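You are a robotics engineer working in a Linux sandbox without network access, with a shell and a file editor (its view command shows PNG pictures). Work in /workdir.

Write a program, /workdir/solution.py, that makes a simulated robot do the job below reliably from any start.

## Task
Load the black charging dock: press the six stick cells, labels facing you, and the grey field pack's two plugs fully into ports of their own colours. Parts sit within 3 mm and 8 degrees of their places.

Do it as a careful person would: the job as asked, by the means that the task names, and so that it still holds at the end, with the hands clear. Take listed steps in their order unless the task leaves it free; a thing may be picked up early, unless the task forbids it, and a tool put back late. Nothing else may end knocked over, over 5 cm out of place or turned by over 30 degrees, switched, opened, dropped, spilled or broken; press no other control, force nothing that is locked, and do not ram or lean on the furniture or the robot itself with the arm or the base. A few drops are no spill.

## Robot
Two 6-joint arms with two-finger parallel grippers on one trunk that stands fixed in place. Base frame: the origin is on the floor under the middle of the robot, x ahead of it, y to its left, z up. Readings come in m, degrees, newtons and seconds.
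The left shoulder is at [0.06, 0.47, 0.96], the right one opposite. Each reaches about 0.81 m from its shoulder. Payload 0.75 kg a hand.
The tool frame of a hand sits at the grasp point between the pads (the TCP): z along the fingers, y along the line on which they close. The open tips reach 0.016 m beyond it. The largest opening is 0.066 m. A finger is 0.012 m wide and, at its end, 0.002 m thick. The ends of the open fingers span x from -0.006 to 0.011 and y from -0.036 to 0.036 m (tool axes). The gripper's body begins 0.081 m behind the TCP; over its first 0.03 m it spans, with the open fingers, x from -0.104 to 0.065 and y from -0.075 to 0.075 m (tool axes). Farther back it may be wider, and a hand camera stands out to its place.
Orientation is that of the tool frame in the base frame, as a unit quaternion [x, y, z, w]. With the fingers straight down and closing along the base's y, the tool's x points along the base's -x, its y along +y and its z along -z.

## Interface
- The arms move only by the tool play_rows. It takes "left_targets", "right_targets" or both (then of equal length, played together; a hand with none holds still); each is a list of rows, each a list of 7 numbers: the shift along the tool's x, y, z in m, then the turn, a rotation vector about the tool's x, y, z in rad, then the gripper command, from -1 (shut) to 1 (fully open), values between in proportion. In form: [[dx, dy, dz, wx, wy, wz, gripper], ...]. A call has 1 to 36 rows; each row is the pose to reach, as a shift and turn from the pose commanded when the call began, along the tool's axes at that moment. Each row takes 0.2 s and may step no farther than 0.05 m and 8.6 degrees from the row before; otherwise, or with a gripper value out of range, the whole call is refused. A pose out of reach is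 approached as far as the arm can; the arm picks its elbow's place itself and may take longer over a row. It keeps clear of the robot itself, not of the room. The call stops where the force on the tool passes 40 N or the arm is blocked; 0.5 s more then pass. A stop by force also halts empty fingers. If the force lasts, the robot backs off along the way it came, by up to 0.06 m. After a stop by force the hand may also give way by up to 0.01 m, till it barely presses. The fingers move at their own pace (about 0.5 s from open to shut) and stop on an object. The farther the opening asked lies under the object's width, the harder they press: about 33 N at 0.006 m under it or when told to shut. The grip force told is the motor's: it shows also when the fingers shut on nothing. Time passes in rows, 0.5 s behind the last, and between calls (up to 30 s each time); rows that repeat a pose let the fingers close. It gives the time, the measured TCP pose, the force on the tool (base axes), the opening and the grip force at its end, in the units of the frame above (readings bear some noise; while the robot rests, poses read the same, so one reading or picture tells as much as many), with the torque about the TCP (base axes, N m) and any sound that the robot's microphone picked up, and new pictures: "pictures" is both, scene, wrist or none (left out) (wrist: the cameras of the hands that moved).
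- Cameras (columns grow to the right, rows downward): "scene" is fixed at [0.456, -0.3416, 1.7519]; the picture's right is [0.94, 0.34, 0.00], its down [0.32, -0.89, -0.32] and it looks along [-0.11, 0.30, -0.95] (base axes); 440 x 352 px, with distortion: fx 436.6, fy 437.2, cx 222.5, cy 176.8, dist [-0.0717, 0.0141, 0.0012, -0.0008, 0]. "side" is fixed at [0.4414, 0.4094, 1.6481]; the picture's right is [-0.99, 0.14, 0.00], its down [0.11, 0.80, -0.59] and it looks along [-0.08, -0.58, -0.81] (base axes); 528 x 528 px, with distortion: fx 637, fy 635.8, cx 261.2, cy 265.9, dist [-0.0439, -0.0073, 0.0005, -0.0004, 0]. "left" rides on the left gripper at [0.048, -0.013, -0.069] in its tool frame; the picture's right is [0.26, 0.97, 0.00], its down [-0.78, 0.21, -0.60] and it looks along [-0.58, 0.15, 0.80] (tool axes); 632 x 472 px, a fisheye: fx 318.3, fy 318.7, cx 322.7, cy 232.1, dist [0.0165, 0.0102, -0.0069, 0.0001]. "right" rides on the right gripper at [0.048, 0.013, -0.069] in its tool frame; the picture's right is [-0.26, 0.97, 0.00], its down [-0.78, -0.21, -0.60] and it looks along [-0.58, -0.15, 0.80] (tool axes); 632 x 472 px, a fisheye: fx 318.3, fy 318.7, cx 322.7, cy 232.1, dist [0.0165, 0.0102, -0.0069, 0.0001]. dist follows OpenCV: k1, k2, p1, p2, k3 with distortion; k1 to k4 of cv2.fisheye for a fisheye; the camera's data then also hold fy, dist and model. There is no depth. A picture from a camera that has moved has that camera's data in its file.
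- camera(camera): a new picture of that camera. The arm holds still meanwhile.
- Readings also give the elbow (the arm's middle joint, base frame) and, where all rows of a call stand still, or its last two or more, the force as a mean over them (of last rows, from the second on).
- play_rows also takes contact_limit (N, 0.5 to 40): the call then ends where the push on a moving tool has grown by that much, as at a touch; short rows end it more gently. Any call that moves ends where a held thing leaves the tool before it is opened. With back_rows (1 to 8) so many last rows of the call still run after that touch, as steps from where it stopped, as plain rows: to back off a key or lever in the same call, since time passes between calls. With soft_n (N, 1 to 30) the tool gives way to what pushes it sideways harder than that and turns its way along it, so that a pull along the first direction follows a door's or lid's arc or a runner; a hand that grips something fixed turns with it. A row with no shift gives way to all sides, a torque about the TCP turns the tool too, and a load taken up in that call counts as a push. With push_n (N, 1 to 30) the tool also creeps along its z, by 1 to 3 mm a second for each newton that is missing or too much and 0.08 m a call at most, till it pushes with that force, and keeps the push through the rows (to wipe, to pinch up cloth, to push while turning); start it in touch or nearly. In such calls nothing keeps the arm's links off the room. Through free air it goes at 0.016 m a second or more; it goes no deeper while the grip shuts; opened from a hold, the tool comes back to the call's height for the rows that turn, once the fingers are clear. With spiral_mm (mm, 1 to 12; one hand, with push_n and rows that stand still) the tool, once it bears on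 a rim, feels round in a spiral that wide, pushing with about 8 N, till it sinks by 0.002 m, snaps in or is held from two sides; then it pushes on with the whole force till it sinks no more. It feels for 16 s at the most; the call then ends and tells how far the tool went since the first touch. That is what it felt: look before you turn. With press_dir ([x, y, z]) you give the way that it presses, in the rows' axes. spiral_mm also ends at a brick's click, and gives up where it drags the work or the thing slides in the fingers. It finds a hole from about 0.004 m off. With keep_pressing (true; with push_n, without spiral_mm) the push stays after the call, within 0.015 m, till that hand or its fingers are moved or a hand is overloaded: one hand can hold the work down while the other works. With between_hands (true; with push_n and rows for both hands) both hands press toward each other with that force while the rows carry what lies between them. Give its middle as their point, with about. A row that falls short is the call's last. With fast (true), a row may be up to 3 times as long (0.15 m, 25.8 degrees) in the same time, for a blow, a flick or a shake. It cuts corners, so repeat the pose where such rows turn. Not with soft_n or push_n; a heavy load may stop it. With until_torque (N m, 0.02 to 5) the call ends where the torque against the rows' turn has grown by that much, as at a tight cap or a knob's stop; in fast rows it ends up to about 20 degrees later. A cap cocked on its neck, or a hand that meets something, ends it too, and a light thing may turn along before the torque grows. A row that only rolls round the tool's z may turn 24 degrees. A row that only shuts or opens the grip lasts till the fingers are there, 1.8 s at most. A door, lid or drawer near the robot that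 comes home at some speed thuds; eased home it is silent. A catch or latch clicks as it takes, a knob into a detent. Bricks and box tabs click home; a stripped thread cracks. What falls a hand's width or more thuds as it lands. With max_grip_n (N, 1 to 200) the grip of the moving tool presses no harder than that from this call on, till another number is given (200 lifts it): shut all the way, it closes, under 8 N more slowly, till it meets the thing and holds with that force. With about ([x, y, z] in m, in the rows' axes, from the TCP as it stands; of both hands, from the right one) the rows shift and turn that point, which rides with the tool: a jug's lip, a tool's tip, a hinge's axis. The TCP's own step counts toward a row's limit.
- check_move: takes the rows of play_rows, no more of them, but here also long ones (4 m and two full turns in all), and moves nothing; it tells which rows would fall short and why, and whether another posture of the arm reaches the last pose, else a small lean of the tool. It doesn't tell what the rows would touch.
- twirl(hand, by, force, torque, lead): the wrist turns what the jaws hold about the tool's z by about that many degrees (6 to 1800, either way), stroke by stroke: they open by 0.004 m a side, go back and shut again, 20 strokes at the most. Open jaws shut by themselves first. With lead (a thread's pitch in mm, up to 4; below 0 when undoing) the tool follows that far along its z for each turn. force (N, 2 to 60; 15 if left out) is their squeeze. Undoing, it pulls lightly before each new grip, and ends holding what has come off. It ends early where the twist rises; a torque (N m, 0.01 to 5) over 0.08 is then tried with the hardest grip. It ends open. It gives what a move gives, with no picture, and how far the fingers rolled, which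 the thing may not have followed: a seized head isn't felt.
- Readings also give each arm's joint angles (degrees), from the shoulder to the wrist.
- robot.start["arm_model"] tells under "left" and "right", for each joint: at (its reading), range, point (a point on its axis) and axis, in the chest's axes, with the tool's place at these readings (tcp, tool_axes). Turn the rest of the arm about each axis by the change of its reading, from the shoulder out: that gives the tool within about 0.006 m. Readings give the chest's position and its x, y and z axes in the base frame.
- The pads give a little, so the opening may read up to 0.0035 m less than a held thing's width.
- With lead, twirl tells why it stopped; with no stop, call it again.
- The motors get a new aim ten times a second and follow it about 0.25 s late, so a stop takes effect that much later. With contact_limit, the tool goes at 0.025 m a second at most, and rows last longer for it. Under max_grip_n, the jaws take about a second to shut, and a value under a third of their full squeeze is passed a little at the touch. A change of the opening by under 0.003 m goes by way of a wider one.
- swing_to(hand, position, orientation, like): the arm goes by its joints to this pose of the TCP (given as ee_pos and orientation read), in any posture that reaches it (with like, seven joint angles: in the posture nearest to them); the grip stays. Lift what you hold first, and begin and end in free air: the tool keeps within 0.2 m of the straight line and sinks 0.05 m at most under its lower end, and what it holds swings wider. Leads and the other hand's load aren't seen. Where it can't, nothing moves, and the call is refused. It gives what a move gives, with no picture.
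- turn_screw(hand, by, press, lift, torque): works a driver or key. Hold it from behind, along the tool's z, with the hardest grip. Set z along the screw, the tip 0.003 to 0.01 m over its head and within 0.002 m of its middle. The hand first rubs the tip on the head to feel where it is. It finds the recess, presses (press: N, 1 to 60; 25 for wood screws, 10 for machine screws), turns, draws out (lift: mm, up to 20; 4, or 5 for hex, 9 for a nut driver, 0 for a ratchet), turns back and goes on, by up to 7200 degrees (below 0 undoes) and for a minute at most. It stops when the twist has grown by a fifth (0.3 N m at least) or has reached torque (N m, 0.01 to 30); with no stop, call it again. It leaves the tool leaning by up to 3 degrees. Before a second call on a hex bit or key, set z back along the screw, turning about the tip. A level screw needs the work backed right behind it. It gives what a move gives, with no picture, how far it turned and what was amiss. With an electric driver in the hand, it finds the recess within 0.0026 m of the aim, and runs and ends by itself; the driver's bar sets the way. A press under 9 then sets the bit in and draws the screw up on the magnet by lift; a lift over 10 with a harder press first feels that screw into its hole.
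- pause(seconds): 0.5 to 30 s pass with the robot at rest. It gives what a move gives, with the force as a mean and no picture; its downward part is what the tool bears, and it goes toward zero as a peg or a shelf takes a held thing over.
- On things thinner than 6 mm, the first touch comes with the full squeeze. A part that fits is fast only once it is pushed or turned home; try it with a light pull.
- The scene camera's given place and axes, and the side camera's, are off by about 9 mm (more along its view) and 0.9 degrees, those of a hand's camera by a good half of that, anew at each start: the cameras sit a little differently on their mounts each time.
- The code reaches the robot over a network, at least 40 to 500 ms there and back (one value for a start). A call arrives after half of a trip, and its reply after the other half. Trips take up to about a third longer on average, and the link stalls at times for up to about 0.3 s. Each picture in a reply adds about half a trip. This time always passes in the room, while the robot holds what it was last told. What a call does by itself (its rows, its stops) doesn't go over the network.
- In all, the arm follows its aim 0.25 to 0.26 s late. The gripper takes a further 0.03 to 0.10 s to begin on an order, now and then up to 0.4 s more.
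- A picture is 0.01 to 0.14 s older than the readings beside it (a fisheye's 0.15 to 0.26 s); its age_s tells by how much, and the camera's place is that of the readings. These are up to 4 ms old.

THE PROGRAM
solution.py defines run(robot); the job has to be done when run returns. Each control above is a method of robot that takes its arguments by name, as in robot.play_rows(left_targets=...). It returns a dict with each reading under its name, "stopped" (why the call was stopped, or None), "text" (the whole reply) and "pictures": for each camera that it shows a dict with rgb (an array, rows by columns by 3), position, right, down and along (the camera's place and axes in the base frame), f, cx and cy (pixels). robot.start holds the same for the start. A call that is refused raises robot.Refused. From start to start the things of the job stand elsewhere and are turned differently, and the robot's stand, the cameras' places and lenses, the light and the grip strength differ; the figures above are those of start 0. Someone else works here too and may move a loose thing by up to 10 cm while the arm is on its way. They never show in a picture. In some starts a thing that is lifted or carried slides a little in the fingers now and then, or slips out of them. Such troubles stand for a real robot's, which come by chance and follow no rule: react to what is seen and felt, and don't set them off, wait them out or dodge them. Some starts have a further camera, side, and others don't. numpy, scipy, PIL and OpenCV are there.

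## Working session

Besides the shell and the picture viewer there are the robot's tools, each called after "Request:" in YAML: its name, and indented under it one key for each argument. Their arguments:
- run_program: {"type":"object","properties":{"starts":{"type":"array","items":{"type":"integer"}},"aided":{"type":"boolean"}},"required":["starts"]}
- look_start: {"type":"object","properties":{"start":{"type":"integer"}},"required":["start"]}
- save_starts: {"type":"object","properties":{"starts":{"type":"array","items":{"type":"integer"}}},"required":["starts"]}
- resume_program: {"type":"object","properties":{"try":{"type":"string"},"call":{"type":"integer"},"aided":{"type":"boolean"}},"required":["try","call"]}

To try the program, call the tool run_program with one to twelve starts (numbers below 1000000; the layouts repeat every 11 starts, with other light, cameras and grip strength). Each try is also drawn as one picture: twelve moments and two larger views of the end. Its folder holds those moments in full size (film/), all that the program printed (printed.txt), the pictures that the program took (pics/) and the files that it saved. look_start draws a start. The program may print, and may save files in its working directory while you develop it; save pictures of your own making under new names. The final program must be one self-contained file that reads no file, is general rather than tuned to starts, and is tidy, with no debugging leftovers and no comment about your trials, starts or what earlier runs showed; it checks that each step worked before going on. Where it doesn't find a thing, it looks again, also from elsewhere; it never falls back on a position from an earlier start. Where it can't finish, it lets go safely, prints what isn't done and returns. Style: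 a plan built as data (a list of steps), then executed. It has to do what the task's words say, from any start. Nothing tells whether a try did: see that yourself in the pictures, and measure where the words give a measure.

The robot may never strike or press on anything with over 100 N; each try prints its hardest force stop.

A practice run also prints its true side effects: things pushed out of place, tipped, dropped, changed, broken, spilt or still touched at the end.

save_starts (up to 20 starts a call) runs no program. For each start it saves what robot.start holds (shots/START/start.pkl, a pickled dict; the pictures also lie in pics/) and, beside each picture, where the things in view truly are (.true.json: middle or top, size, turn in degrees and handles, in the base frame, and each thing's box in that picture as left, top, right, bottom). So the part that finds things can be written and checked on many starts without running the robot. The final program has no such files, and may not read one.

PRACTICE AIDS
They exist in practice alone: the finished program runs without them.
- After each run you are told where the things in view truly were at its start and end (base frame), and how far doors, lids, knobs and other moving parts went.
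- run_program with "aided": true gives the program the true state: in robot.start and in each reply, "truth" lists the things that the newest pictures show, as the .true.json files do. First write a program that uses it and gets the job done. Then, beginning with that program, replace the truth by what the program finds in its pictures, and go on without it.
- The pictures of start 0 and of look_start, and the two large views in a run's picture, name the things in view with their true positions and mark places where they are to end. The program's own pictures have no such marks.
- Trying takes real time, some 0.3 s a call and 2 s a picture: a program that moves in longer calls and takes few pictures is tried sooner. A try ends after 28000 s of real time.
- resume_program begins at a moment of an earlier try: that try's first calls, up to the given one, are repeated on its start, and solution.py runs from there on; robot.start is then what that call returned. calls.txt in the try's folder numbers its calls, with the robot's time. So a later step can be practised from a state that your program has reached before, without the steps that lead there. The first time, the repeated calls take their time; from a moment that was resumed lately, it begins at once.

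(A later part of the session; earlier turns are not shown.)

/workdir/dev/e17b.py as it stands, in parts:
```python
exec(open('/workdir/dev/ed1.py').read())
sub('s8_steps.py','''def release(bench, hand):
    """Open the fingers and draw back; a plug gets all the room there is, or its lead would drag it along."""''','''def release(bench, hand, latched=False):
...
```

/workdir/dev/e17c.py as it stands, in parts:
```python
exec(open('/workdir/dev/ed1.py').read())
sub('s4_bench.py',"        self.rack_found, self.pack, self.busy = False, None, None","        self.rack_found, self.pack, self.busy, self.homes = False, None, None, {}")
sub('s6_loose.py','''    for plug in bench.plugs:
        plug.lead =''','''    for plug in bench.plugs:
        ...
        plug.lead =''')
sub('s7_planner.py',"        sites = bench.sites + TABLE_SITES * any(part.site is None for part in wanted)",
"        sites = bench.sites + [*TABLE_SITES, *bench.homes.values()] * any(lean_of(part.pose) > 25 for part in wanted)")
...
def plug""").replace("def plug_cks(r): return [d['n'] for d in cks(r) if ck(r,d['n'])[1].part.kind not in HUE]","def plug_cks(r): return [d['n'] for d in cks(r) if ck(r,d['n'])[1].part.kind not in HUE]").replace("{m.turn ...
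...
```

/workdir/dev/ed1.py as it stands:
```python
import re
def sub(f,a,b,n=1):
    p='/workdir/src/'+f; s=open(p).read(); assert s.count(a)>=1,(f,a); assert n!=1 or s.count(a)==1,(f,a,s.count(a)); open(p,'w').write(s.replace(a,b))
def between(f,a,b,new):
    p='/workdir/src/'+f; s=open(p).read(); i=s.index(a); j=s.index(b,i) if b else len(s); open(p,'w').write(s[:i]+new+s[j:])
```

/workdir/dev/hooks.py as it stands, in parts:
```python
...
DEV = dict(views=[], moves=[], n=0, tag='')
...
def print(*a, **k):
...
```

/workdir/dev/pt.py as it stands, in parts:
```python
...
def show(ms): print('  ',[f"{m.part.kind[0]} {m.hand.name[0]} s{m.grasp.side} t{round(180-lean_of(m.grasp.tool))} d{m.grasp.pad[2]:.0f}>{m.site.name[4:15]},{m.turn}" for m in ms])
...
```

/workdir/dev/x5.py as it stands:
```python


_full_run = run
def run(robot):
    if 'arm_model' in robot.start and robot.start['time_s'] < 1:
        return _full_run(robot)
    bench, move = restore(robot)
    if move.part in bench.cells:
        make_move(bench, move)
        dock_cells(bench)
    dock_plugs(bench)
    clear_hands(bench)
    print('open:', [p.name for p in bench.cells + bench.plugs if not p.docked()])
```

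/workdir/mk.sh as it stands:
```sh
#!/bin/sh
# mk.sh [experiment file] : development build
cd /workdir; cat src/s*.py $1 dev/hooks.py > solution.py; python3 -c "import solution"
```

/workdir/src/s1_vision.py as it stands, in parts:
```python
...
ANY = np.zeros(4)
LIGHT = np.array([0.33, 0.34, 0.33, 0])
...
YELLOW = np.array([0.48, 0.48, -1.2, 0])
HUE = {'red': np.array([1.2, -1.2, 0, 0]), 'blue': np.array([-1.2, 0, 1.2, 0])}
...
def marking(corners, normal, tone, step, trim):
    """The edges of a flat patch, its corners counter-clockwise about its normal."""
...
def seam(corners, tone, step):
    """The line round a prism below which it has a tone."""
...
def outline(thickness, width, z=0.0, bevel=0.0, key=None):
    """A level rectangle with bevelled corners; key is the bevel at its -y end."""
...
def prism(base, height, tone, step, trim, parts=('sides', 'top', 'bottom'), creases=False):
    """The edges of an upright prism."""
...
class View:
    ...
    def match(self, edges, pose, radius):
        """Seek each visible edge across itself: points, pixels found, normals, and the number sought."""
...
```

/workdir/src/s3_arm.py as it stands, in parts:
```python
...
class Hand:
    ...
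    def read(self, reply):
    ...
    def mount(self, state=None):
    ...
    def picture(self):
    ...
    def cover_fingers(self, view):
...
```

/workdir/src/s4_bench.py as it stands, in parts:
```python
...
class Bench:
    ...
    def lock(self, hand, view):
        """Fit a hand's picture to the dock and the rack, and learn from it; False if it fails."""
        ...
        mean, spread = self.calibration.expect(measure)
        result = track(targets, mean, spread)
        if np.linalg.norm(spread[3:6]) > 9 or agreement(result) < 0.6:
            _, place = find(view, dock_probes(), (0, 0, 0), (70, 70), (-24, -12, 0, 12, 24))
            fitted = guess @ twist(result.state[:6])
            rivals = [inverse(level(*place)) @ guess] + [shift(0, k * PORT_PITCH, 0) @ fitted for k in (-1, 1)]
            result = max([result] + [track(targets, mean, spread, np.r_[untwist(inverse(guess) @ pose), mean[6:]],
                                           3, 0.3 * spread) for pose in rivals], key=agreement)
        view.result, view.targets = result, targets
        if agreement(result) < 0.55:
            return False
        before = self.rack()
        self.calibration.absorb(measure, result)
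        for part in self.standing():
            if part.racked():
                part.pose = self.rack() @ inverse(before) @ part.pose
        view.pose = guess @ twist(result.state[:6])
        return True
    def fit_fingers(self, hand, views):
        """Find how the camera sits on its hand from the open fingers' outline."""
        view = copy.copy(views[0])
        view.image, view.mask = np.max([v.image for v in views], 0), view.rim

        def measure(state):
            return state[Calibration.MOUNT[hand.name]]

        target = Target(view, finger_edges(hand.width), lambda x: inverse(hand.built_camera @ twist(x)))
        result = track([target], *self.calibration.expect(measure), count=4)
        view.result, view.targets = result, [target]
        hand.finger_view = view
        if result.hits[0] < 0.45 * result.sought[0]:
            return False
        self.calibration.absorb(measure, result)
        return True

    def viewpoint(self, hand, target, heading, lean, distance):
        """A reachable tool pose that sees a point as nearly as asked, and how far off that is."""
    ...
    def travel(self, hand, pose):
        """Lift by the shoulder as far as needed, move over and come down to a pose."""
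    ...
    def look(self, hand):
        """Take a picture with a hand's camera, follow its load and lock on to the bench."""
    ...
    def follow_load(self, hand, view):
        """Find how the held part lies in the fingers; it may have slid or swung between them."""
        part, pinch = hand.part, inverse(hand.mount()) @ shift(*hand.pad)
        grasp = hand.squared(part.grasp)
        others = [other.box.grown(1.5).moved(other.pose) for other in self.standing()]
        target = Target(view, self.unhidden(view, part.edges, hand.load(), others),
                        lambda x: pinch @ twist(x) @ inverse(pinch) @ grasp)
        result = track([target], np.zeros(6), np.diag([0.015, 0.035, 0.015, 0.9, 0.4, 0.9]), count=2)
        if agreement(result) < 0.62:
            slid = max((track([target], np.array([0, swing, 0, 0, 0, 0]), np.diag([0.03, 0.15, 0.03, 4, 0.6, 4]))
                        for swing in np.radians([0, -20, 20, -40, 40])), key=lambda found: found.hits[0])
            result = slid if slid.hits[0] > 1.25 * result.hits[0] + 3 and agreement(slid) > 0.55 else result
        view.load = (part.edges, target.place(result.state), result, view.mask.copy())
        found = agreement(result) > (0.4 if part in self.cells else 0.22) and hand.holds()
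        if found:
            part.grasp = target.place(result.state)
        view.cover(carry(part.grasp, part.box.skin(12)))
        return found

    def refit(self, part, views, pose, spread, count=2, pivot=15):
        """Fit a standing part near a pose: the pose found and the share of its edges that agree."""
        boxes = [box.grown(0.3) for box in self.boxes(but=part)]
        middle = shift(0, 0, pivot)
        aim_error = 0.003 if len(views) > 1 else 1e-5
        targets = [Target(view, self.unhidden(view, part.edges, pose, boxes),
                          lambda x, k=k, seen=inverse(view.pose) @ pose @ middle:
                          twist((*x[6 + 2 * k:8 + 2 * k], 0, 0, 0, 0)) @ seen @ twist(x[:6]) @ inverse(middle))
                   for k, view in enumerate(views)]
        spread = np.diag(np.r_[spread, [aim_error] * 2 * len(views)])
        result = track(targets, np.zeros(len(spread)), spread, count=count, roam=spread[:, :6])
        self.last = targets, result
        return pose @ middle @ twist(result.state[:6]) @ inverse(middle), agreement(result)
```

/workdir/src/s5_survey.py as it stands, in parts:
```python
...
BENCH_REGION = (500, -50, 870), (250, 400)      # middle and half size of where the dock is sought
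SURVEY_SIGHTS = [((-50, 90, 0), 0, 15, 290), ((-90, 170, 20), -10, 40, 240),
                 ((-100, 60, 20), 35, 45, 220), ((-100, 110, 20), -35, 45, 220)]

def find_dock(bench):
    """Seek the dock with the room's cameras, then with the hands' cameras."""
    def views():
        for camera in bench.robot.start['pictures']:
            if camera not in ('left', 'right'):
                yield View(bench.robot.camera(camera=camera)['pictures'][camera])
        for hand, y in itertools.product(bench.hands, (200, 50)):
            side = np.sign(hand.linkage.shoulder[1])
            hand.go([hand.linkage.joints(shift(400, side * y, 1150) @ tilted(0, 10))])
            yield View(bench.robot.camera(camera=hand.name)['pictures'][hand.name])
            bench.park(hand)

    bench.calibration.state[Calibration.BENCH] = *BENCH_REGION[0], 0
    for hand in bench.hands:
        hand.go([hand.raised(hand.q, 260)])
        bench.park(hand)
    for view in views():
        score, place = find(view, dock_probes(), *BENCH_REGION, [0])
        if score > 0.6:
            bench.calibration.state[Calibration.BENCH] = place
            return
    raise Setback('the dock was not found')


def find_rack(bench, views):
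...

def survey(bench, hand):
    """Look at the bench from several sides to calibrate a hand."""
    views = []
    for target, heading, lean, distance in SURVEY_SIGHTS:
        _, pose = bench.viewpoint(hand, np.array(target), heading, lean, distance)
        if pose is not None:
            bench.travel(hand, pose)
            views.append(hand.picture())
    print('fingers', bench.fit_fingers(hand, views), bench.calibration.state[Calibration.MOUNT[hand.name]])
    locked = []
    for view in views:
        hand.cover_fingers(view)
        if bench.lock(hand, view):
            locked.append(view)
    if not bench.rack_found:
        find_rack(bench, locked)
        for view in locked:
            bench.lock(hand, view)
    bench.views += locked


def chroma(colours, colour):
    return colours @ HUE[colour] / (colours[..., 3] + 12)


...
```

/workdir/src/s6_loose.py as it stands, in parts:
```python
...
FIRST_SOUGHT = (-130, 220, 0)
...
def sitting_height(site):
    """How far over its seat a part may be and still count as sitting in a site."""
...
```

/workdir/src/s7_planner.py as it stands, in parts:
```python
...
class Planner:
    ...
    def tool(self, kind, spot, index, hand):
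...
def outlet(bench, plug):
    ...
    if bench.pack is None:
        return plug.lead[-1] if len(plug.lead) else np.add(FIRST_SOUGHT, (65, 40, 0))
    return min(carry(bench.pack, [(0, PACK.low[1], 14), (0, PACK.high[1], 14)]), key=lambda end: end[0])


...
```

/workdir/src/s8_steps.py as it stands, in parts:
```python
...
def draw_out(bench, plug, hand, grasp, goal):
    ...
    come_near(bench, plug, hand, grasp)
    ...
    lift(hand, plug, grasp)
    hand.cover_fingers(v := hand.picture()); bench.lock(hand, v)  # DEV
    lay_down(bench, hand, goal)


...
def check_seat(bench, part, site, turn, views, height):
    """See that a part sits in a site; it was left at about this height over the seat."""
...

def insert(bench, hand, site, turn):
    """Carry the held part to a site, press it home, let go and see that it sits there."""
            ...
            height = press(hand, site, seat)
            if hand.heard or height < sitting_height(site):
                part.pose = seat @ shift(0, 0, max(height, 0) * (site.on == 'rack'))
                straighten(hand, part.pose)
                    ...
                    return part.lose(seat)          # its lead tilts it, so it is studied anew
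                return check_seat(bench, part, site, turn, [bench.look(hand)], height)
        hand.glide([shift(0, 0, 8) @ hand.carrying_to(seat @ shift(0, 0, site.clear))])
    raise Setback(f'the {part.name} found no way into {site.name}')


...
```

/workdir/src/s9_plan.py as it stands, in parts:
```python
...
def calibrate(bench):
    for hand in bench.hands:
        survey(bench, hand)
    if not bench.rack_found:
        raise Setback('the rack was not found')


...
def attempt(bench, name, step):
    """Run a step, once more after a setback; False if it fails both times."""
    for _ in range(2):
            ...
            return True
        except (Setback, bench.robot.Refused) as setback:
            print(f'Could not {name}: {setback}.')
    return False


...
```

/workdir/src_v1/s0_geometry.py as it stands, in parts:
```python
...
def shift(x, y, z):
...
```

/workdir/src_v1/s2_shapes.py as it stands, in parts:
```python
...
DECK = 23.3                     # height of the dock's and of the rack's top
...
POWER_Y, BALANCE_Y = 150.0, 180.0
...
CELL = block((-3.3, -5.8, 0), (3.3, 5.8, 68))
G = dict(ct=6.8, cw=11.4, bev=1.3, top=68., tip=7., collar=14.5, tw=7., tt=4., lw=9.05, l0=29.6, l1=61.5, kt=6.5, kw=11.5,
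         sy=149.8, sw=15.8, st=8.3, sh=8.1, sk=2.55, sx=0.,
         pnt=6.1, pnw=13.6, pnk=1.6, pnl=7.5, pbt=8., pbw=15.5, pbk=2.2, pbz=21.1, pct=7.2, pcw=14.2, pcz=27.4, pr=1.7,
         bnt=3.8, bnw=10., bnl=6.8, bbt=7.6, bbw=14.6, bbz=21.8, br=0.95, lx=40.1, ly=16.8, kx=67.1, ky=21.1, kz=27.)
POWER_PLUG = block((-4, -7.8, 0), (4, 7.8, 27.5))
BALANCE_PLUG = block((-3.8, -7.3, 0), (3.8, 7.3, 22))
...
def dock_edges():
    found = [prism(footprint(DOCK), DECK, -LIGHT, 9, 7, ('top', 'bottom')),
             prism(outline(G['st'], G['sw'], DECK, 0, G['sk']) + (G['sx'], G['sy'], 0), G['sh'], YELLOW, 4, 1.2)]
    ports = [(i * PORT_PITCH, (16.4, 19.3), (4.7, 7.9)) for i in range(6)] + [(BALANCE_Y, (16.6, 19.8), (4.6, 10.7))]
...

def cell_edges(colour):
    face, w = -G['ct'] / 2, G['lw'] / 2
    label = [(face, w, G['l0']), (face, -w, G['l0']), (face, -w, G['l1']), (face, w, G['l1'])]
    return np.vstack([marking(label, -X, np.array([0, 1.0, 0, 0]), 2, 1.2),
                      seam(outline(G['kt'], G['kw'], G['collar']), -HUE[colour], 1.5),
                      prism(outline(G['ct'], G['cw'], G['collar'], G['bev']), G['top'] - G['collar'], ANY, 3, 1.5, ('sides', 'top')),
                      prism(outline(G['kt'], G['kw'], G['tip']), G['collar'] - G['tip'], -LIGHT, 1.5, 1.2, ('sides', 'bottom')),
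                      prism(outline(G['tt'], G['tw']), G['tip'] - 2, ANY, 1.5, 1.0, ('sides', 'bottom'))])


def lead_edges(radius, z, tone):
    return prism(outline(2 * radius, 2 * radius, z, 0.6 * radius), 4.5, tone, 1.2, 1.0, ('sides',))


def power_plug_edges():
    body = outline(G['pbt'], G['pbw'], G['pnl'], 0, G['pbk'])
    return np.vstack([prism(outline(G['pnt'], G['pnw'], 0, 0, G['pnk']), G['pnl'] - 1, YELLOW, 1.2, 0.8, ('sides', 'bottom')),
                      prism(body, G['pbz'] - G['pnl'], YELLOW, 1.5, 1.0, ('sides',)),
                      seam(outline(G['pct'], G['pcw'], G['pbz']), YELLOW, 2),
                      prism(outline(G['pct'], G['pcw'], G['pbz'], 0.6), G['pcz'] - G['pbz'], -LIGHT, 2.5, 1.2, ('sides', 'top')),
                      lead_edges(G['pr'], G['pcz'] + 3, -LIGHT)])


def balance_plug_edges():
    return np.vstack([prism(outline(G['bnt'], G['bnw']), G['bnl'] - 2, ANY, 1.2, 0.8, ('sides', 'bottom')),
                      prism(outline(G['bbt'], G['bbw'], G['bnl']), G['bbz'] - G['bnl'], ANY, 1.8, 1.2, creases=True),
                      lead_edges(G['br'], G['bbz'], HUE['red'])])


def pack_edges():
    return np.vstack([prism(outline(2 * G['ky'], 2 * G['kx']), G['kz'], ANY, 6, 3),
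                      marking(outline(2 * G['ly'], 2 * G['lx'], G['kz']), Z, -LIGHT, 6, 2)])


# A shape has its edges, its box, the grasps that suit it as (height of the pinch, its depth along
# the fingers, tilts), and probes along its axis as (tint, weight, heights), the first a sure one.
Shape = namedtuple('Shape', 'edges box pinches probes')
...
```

View /workdir/v/a.png

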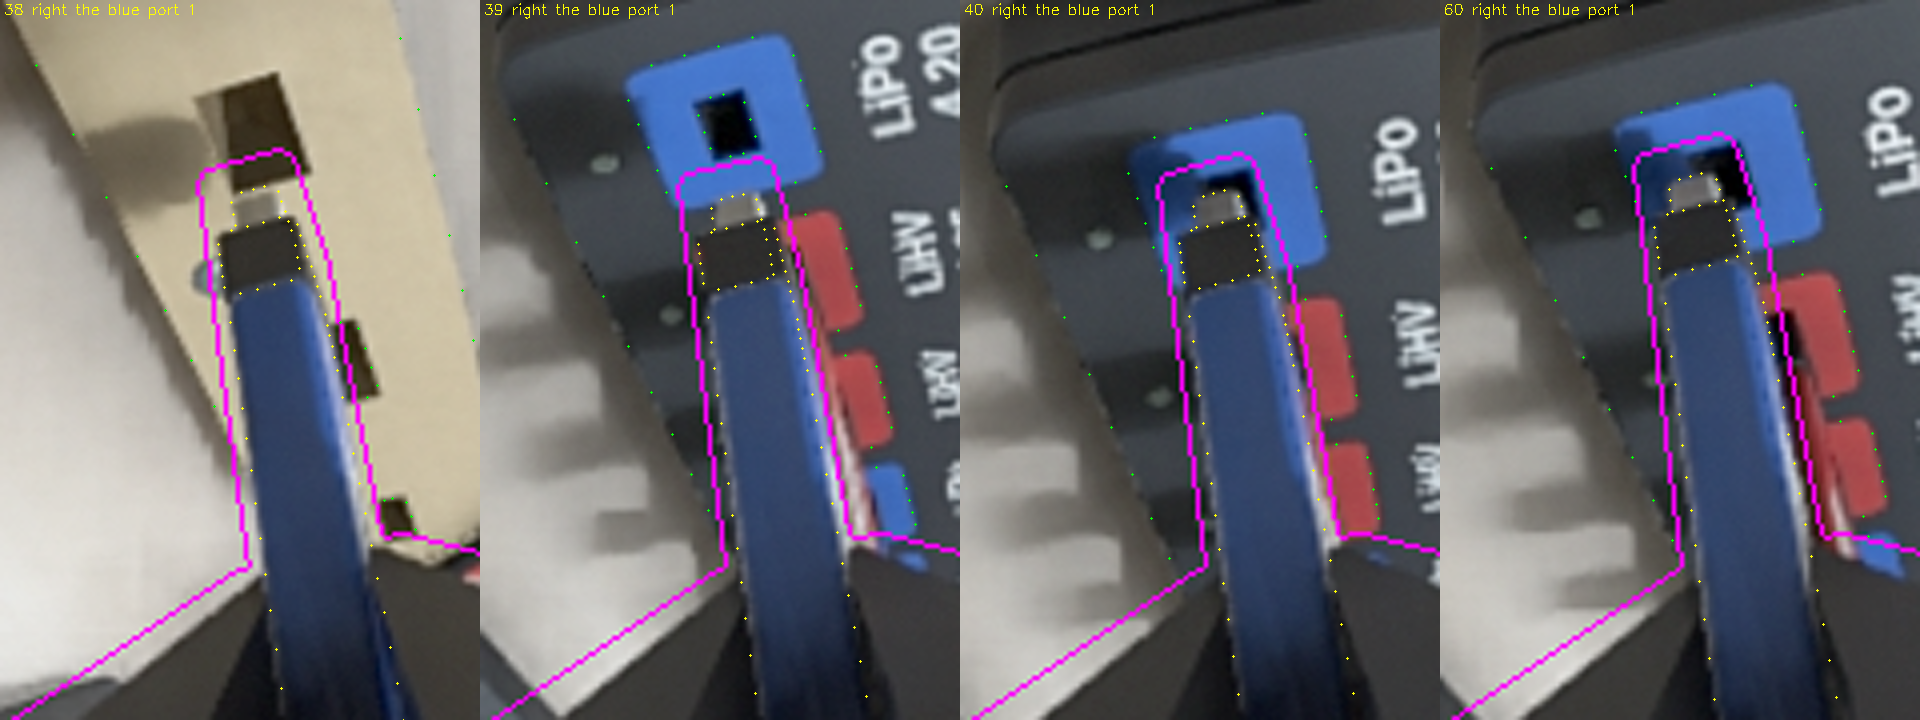

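```bash
cd /workdir; cat runs/01[467]_*/dev.txt > /tmp/all.txt; grep -c "^fingers True" /tmp/all.txt; grep -c "^fingers False" /tmp/all.txt; echo present; grep present /tmp/all.txt | awk '{print $2}' | sort -n | head -5 | xargs; echo cellmargin; grep "^    cell" /tmp/all.txt | sed 's/[(),]/ /g' | awk '{printf "%.3f\n", $4-$7}' | sort -n | head -12 | xargs; echo lockfalse; grep -c "lock False" /tmp/all.txt; grep -c "lock True" /tmp/all.txt; echo seated; grep seated /tmp/all.txt | sed 's/[][]/ /g' | awk '{print $2,$3,$(NF-4)}' | sort -k3 -n | head -8 | xargs; echo seatz;  grep seated /tmp/all.txt | grep port | sed 's/[][]/ /g' | awk '{print $2,$3,$(NF-1)}' | sort -k3 -n | tail -12 | xargs; grep -h "^Setback\|^Could\|not found" /tmp/all.txt | sort | uniq -c
```

```text
40
0
present
0.66 0.68 0.71 0.72 0.73
cellmargin
0.001 0.018 0.019 0.019 0.019 0.025 0.026 0.028 0.029 0.030 0.047 0.054
lockfalse
62
2870
seated
yellow plug 0.07 yellow plug 0.11 yellow plug 0.11 yellow plug 0.18 white plug 0.22 white plug 0.29 white plug 0.34 blue cell 0.38
seatz
white plug 1.03 blue cell 1.06 red cell 1.07 white plug 1.09 blue cell 1.24 white plug 1.27 white plug 1.29 white plug 1.57 white plug 1.76 red cell 1.83 white plug 1.9 blue cell 5.71
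      2 Setback: the blue cell does not sit in the blue port 1.
      3 Setback: the fingers missed the white plug.
      1 Setback: the red cell does not sit in the red port 3.
      1 Setback: the right arm was stopped: stopped in row 19 (right hand): the force on the tool passed its limit at 40 N (the readings are from after the stop); the commanded pose is now the measured one.
      3 Setback: the white plug does not sit in the narrow spare slot.
      2 Setback: the white plug does not sit in the white port.
      3 Setback: the white plug has moved out of reach.
      1 Setback: the white plug is not seen in the hand.
      2 Setback: the white plug is not where it was.
      2 Setback: the white plug lies badly in the hand.
      6 Setback: the yellow plug does not sit in the wide spare slot.
      6 Setback: the yellow plug has moved out of reach.
     10 Setback: the yellow plug is not seen in the hand.
     14 Setback: the yellow plug is not where it was.
      2 The white plug was not found.
      3 The yellow plug was not found.
```

```bash
cd /workdir; cat dev/lib.py | head -30; cat dev/pl.sh; for s in 47 52 53; do echo "--- $s"; grep "^==\|^Setback" runs/017_start$s/dev.txt | grep -v "cell the" | cut -c1-150; done
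```

```text
import sys,glob,pickle,json,os
sys.path.insert(0,'/workdir')
from mont import mont
def _src(upto=99):
    return [f for f in sorted(glob.glob('/workdir/src/s*.py'))]
for _f in _src(): exec(compile(open(_f).read(),_f,'exec'))
DEV=dict(views=[]);np.set_printoptions(precision=2,suppress=True,linewidth=200)
def bgr(v): return np.ascontiguousarray(np.clip(v.image[...,2::-1],0,255).astype(np.uint8))
def overlay(view,items,sc=1,crop=None,gamma=1.0,mask=False):
    im=bgr(view)
    if gamma!=1: im=(255*(im/255.)**gamma).astype(np.uint8)
    x0,y0,x1,y1=crop or (0,0,im.shape[1],im.shape[0])
    if mask: cv2.drawContours(im,cv2.findContours(view.mask,cv2.RETR_LIST,1)[0],-1,(255,0,255),1)
    im=cv2.getRectSubPix(im,(x1-x0,y1-y0),((x0+x1-1)/2,(y0+y1-1)/2))
    im=cv2.resize(im,None,fx=sc,fy=sc,interpolation=cv2.INTER_CUBIC)
    for k,(edges,pose) in enumerate(items):
        _,px,_=view.visible(edges,pose)
        for p in px: cv2.circle(im,tuple(np.round((p-(x0,y0)+.5)*sc-.5).astype(int)),1 if sc>1.5 else 0,((0,255,0),(255,0,255),(0,255,255))[k%3],-1)
    return im
def around(view,P,r):
    c=view.pixels(P); return (int(c[0]-r),int(c[1]-r),int(c[0]+r),int(c[1]+r))
#!/bin/sh
# plug part of the log
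awk '/pack/{f=1} f' runs/$1/dev.txt | grep -v "feel\|press\|axes\|  pack\| fit \[" | sed -E 's/ +/ /g; s/\[ /[/g' | grep -v "lock True [0-9/]* \[[^]]*\]\[[^]]*\]$" | sed -E 's/lock (True|False) ([0-9/]*) \[[^]]*\]\[[^]]*\]/\1/' | grep -v "seated .* cell" | cut -c1-170
--- 47
==  red cell slot 2 call 129 right side 270 tilt 40 7.0 10 hazard 0 t 355.4
==  yellow plug the wide spare slot call 310 right side 0 tilt 30 10.0 10 hazard 0.0 t 821.2
==  yellow plug the yellow port call 370 right side 0 tilt 55 10.0 10 hazard 0.0 t 1043.1
==  white plug pull call 450 left side 0 tilt 117 8.0 16 hazard 0.07 t 1346.1
==  white plug the narrow spare slot call 491 left side 180 tilt 55 10.0 10 hazard 0.06 t 1524.9
==  white plug the narrow spare slot call 583 left side 90 tilt 50 10.0 10 hazard 0.35 t 1933.5
==  white plug the white port call 691 right side 180 tilt 50 10.0 10 hazard 0.32 t 2198.0
--- 52
==  yellow plug the wide spare slot call 293 right side 180 tilt 40 10.0 24 hazard 0.0 t 745.9
==  white plug the white port call 353 right side 180 tilt 50 10.0 10 hazard 1.36 t 952.0
==  yellow plug the wide spare slot call 436 right side 180 tilt 10 10.0 10 hazard 0.02 t 1241.8
==  yellow plug the yellow port call 489 right side 0 tilt 50 10.0 10 hazard 0.0 t 1420.7
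--- 53
==  red cell slot 2 call 130 right side 270 tilt 40 7.0 10 hazard 0 t 305.7
==  yellow plug the wide spare slot call 316 left side 0 tilt 30 10.0 10 hazard 0.83 t 780.9
==  yellow plug the yellow port call 367 right side 0 tilt 55 10.0 10 hazard 0.0 t 748.3
==  white plug pull call 481 left side 0 tilt 90 8.0 16 hazard 0.0 t 1133.2
==  white plug the table call 537 left side 0 tilt 90 15.0 10 hazard 1.09 t 1345.5
Setback: the fingers missed the white plug.
==  white plug pull call 565 left side 0 tilt 106 8.0 16 hazard 0.01 t 1439.3
==  white plug the white port call 597 left side 0 tilt 55 10.0 10 hazard 0.42 t 1546.9
Setback: the white plug lies badly in the hand.
==  white plug the white port call 633 right side 0 tilt 45 15.0 10 hazard 1.28 t 1087.1
```

```bash
cd /workdir; cp -r src old/src_017b 2>/dev/null; cat > /tmp/e1.py <<'E'
exec(open('/workdir/dev/ed1.py').read())
f='s2_shapes.py'
between(f,"G = dict(","POWER_PLUG = ","")
sub(f,"prism(outline(G['st'], G['sw'], DECK, 0, G['sk']) + (G['sx'], G['sy'], 0), G['sh'], YELLOW, 4, 1.2)]","prism(outline(8.3, 15.8, DECK, 0, 2.55) + (POWER_Y - 0.2) * Y, 8.1, YELLOW, 4, 1.2)]")
between(f,"def cell_edges","# A shape has",'''def cell_edges(colour):
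    label = [(-3.4, 4.525, 29.6), (-3.4, -4.525, 29.6), (-3.4, -4.525, 61.5), (-3.4, 4.525, 61.5)]
    tip, collar, body = outline(4, 7), outline(6.5, 11.5, 7), outline(6.8, 11.4, 14.5, 1.3)
    return np.vstack([marking(label, -X, GREEN, 2, 1.2),
                      seam(collar + 7.5 * Z, -HUE[colour], 1.5),
                      prism(body, 53.5, ANY, 3, 1.5, ('sides', 'top')),
                      prism(collar, 7.5, -LIGHT, 1.5, 1.2, ('sides', 'bottom')),
                      prism(tip, 5, ANY, 1.5, 1.0, ('sides', 'bottom'))])


def lead_edges(radius, z, tone):
    return prism(outline(2 * radius, 2 * radius, z, 0.6 * radius), 4.5, tone, 1.2, 1.0, ('sides',))


def power_plug_edges():
    nose, body, cap = outline(6.1, 13.6, 0, 0, 1.6), outline(8, 15.5, 7.5, 0, 2.2), outline(7.2, 14.2, 21.1, 0.6)
    return np.vstack([prism(nose, 6.5, YELLOW, 1.2, 0.8, ('sides', 'bottom')),
                      prism(body, 13.6, YELLOW, 1.5, 1.0, ('sides',)),
                      seam(outline(7.2, 14.2, 21.1), YELLOW, 2),
                      prism(cap, 6.3, -LIGHT, 2.5, 1.2, ('sides', 'top')),
                      lead_edges(1.7, 30.4, -LIGHT)])


def balance_plug_edges():
    nose, body = outline(3.8, 10), outline(7.6, 14.6, 6.8)
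    return np.vstack([prism(nose, 4.8, ANY, 1.2, 0.8, ('sides', 'bottom')),
                      prism(body, 15, ANY, 1.8, 1.2, creases=True),
                      lead_edges(0.95, 21.8, HUE['red'])])


def pack_edges():
    case, label = outline(42.2, 134.2), outline(33.6, 80.2, 27)
    return np.vstack([prism(case, 27, ANY, 6, 3), marking(label, Z, -LIGHT, 6, 2)])


''')
sub('s1_vision.py',"VIVID = ","GREEN = np.array([0, 1.0, 0, 0])\nVIVID = ")
f='s4_bench.py'
sub(f,"        view.result, view.targets = result, targets\n","        view.result, view.targets = result, targets  # DEV\n")
sub(f,"        view.result, view.targets = result, [target]\n        hand.finger_view = view\n","        print('fingers', result.hits, result.sought)  # DEV\n")
sub(f,"result, view.mask.copy())\n","result, view.mask.copy())  # DEV\n")
sub(f,"        self.last = targets, result\n","        self.last = targets, result  # DEV\n")
import re
for f in ('s5_survey.py','s6_loose.py','s7_planner.py','s8_steps.py'):
    p='/workdir/src/'+f; L=open(p).read().split('\n')
    L=[l+'  # DEV' if re.match(r"\s*(print\('(    |plan)|DEV)",l) else l for l in L]
    open(p,'w').write('\n'.join(L))
sub('s8_steps.py',"    hand.cover_fingers(v := hand.picture()); bench.lock(hand, v)  # DEV\n","")
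f='s5_survey.py'
between(f,"SURVEY_SIGHTS = ","def find_dock",'''# A sight is a point to look at, the heading and lean of the look, and its distance.
SURVEYS = [[((-50, 90, 0), 0, 15, 290), ((-90, 170, 20), -10, 40, 240),
            ((-100, 60, 20), 35, 45, 220), ((-100, 110, 20), -35, 45, 220)],
           [((-80, 20, 0), 15, 10, 330), ((-80, 180, 0), -15, 10, 330),
            ((-40, 90, 20), 0, 50, 230), ((-130, 90, 20), 10, 30, 260)]]


''')
between(f,"def survey(","def chroma",'''def survey(bench, hand, sights):
    """Look at the bench from several sides to calibrate a hand; True if its fingers, the dock and the rack show."""
    views = []
    for target, heading, lean, distance in sights:
        _, pose = bench.viewpoint(hand, np.array(target), heading, lean, distance)
        if pose is not None:
            bench.travel(hand, pose)
            views.append(hand.picture())
    fingers_found, locked = bool(views) and bench.fit_fingers(hand, views), []
    for view in views:
        hand.cover_fingers(view)
        if bench.lock(hand, view):
            locked.append(view)
    if locked and not bench.rack_found:
        find_rack(bench, locked)
        for view in locked:
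            bench.lock(hand, view)
    bench.views += locked
    return fingers_found and bool(locked) and bench.rack_found


''')
f='s9_plan.py'
sub(f,'''    for hand in bench.hands:
        survey(bench, hand)
''','''    for hand in bench.hands:
        for sights in SURVEYS:
            if survey(bench, hand, sights):
                break
''')
f='s7_planner.py'
sub(f,"return plug.lead[-1] if len(plug.lead) else np.add(FIRST_SOUGHT, (65, 40, 0))","return plug.lead[-1] if len(plug.lead) else plug.pose[:3, 3]")
f='s8_steps.py'
sub(f,'''            if hand.heard or height < sitting_height(site):
''','''            if hand.heard or height < (sitting_height(site) if site.on == 'rack' else 1):
''')
sub(f,'''                return check_seat(bench, part, site, turn, [bench.look(hand)], height)
''','''                return check_seat(bench, part, site, turn, [bench.look(hand)], height)
            if site.on == 'dock' and height < site.catch:
                correct_depth(hand, site.catch - height)
''')
sub(f,'''def insert(bench''','''def correct_depth(hand, rise):
    """A nose that stops short of the snap bears on the rim: it is higher, and nearer to the camera, than it looked."""
    sight = hand.part.grasp[:3, 3]
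    fall = (hand.tool() @ hand.mount())[2, :3] @ sight
    hand.part.grasp = shift(*sight * min(rise, 4) / min(fall, -30)) @ hand.part.grasp


def insert(bench''')
E
python3 /tmp/e1.py && cat > mkfinal.sh <<'E'
#!/bin/sh
cd /workdir; cat src/s*.py | grep -v '# DEV$' > ${1:-solution.py}; python3 -m py_compile ${1:-solution.py}
E
chmod +x mkfinal.sh; ./mkfinal.sh /tmp/final.py; grep -n "DEV\|print(\|checkpoint" /tmp/final.py; python3 - <<'E'
import glob,numpy as np
def load(d):
    g={}
    for f in sorted(glob.glob(d+'/s*.py')): exec(open(f).read(),g)
    return g
a,b=load('/workdir/old/src_017'),load('/workdir/src')
for k in ('dock_edges','power_plug_edges','balance_plug_edges','pack_edges'): print(k,a[k]().shape,b[k]().shape,np.abs(a[k]()-b[k]()).max())
print(np.abs(a['cell_edges']('red')-b['cell_edges']('red')).max())
E
awk 'length>120' /tmp/final.py | wc -l; awk 'length>130' /tmp/final.py | wc -l; python3 -c "import black" ; python3 -c "import pyflakes"
```

```text
461:def footprint(box):
467:    found = [prism(footprint(DOCK), DECK, -LIGHT, 9, 7, ('top', 'bottom')),
477:    return np.vstack([prism(footprint(RACK), DECK, WOOD, 9, 4, ('top', 'bottom')),
1430:    print(f'The {part.name} was not found.')
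1936:                print(f'Setback: {setback}.')
1957:        print(f'Setback: {setback}.')
2015:            print(f'Setback: {setback}.')
2058:            print(f'Could not {name}: {setback}.')
2070:    print('Not docked: ' + ', '.join(open_parts) + '.' if open_parts else 'All cells and plugs are docked.')
dock_edges (532, 20) (532, 20) 0.0
power_plug_edges (414, 20) (414, 20) 3.552713678800501e-15
balance_plug_edges (368, 20) (368, 20) 0.0
pack_edges (328, 20) (328, 20) 0.0
0.0
43
18Traceback (most recent call last):
  File "<string>", line 1, in <module>
    import black
ModuleNotFoundError: No module named 'black'
Traceback (most recent call last):
  File "<string>", line 1, in <module>
    import pyflakes
ModuleNotFoundError: No module named 'pyflakes'
```

```bash
cd /workdir; cat > /tmp/e2.py <<'E'
exec(open('/workdir/dev/ed1.py').read())
f='s9_plan.py'
sub(f,'''        except (Setback, bench.robot.Refused) as setback:
            print(f'Could not {name}: {setback}.')
''','''        except Exception as trouble:
            print(f'Could not {name}: {trouble}.')
            print(__import__('traceback').format_exc())  # DEV
''')
sub(f,'"""Run a step, once more after a setback; False if it fails both times."""','"""Run a step, once more if anything goes wrong; False if it fails both times."""')
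E
python3 /tmp/e2.py && ./mk.sh dev/x5.py; grep -c "" solution.py
```

```text
2207
```

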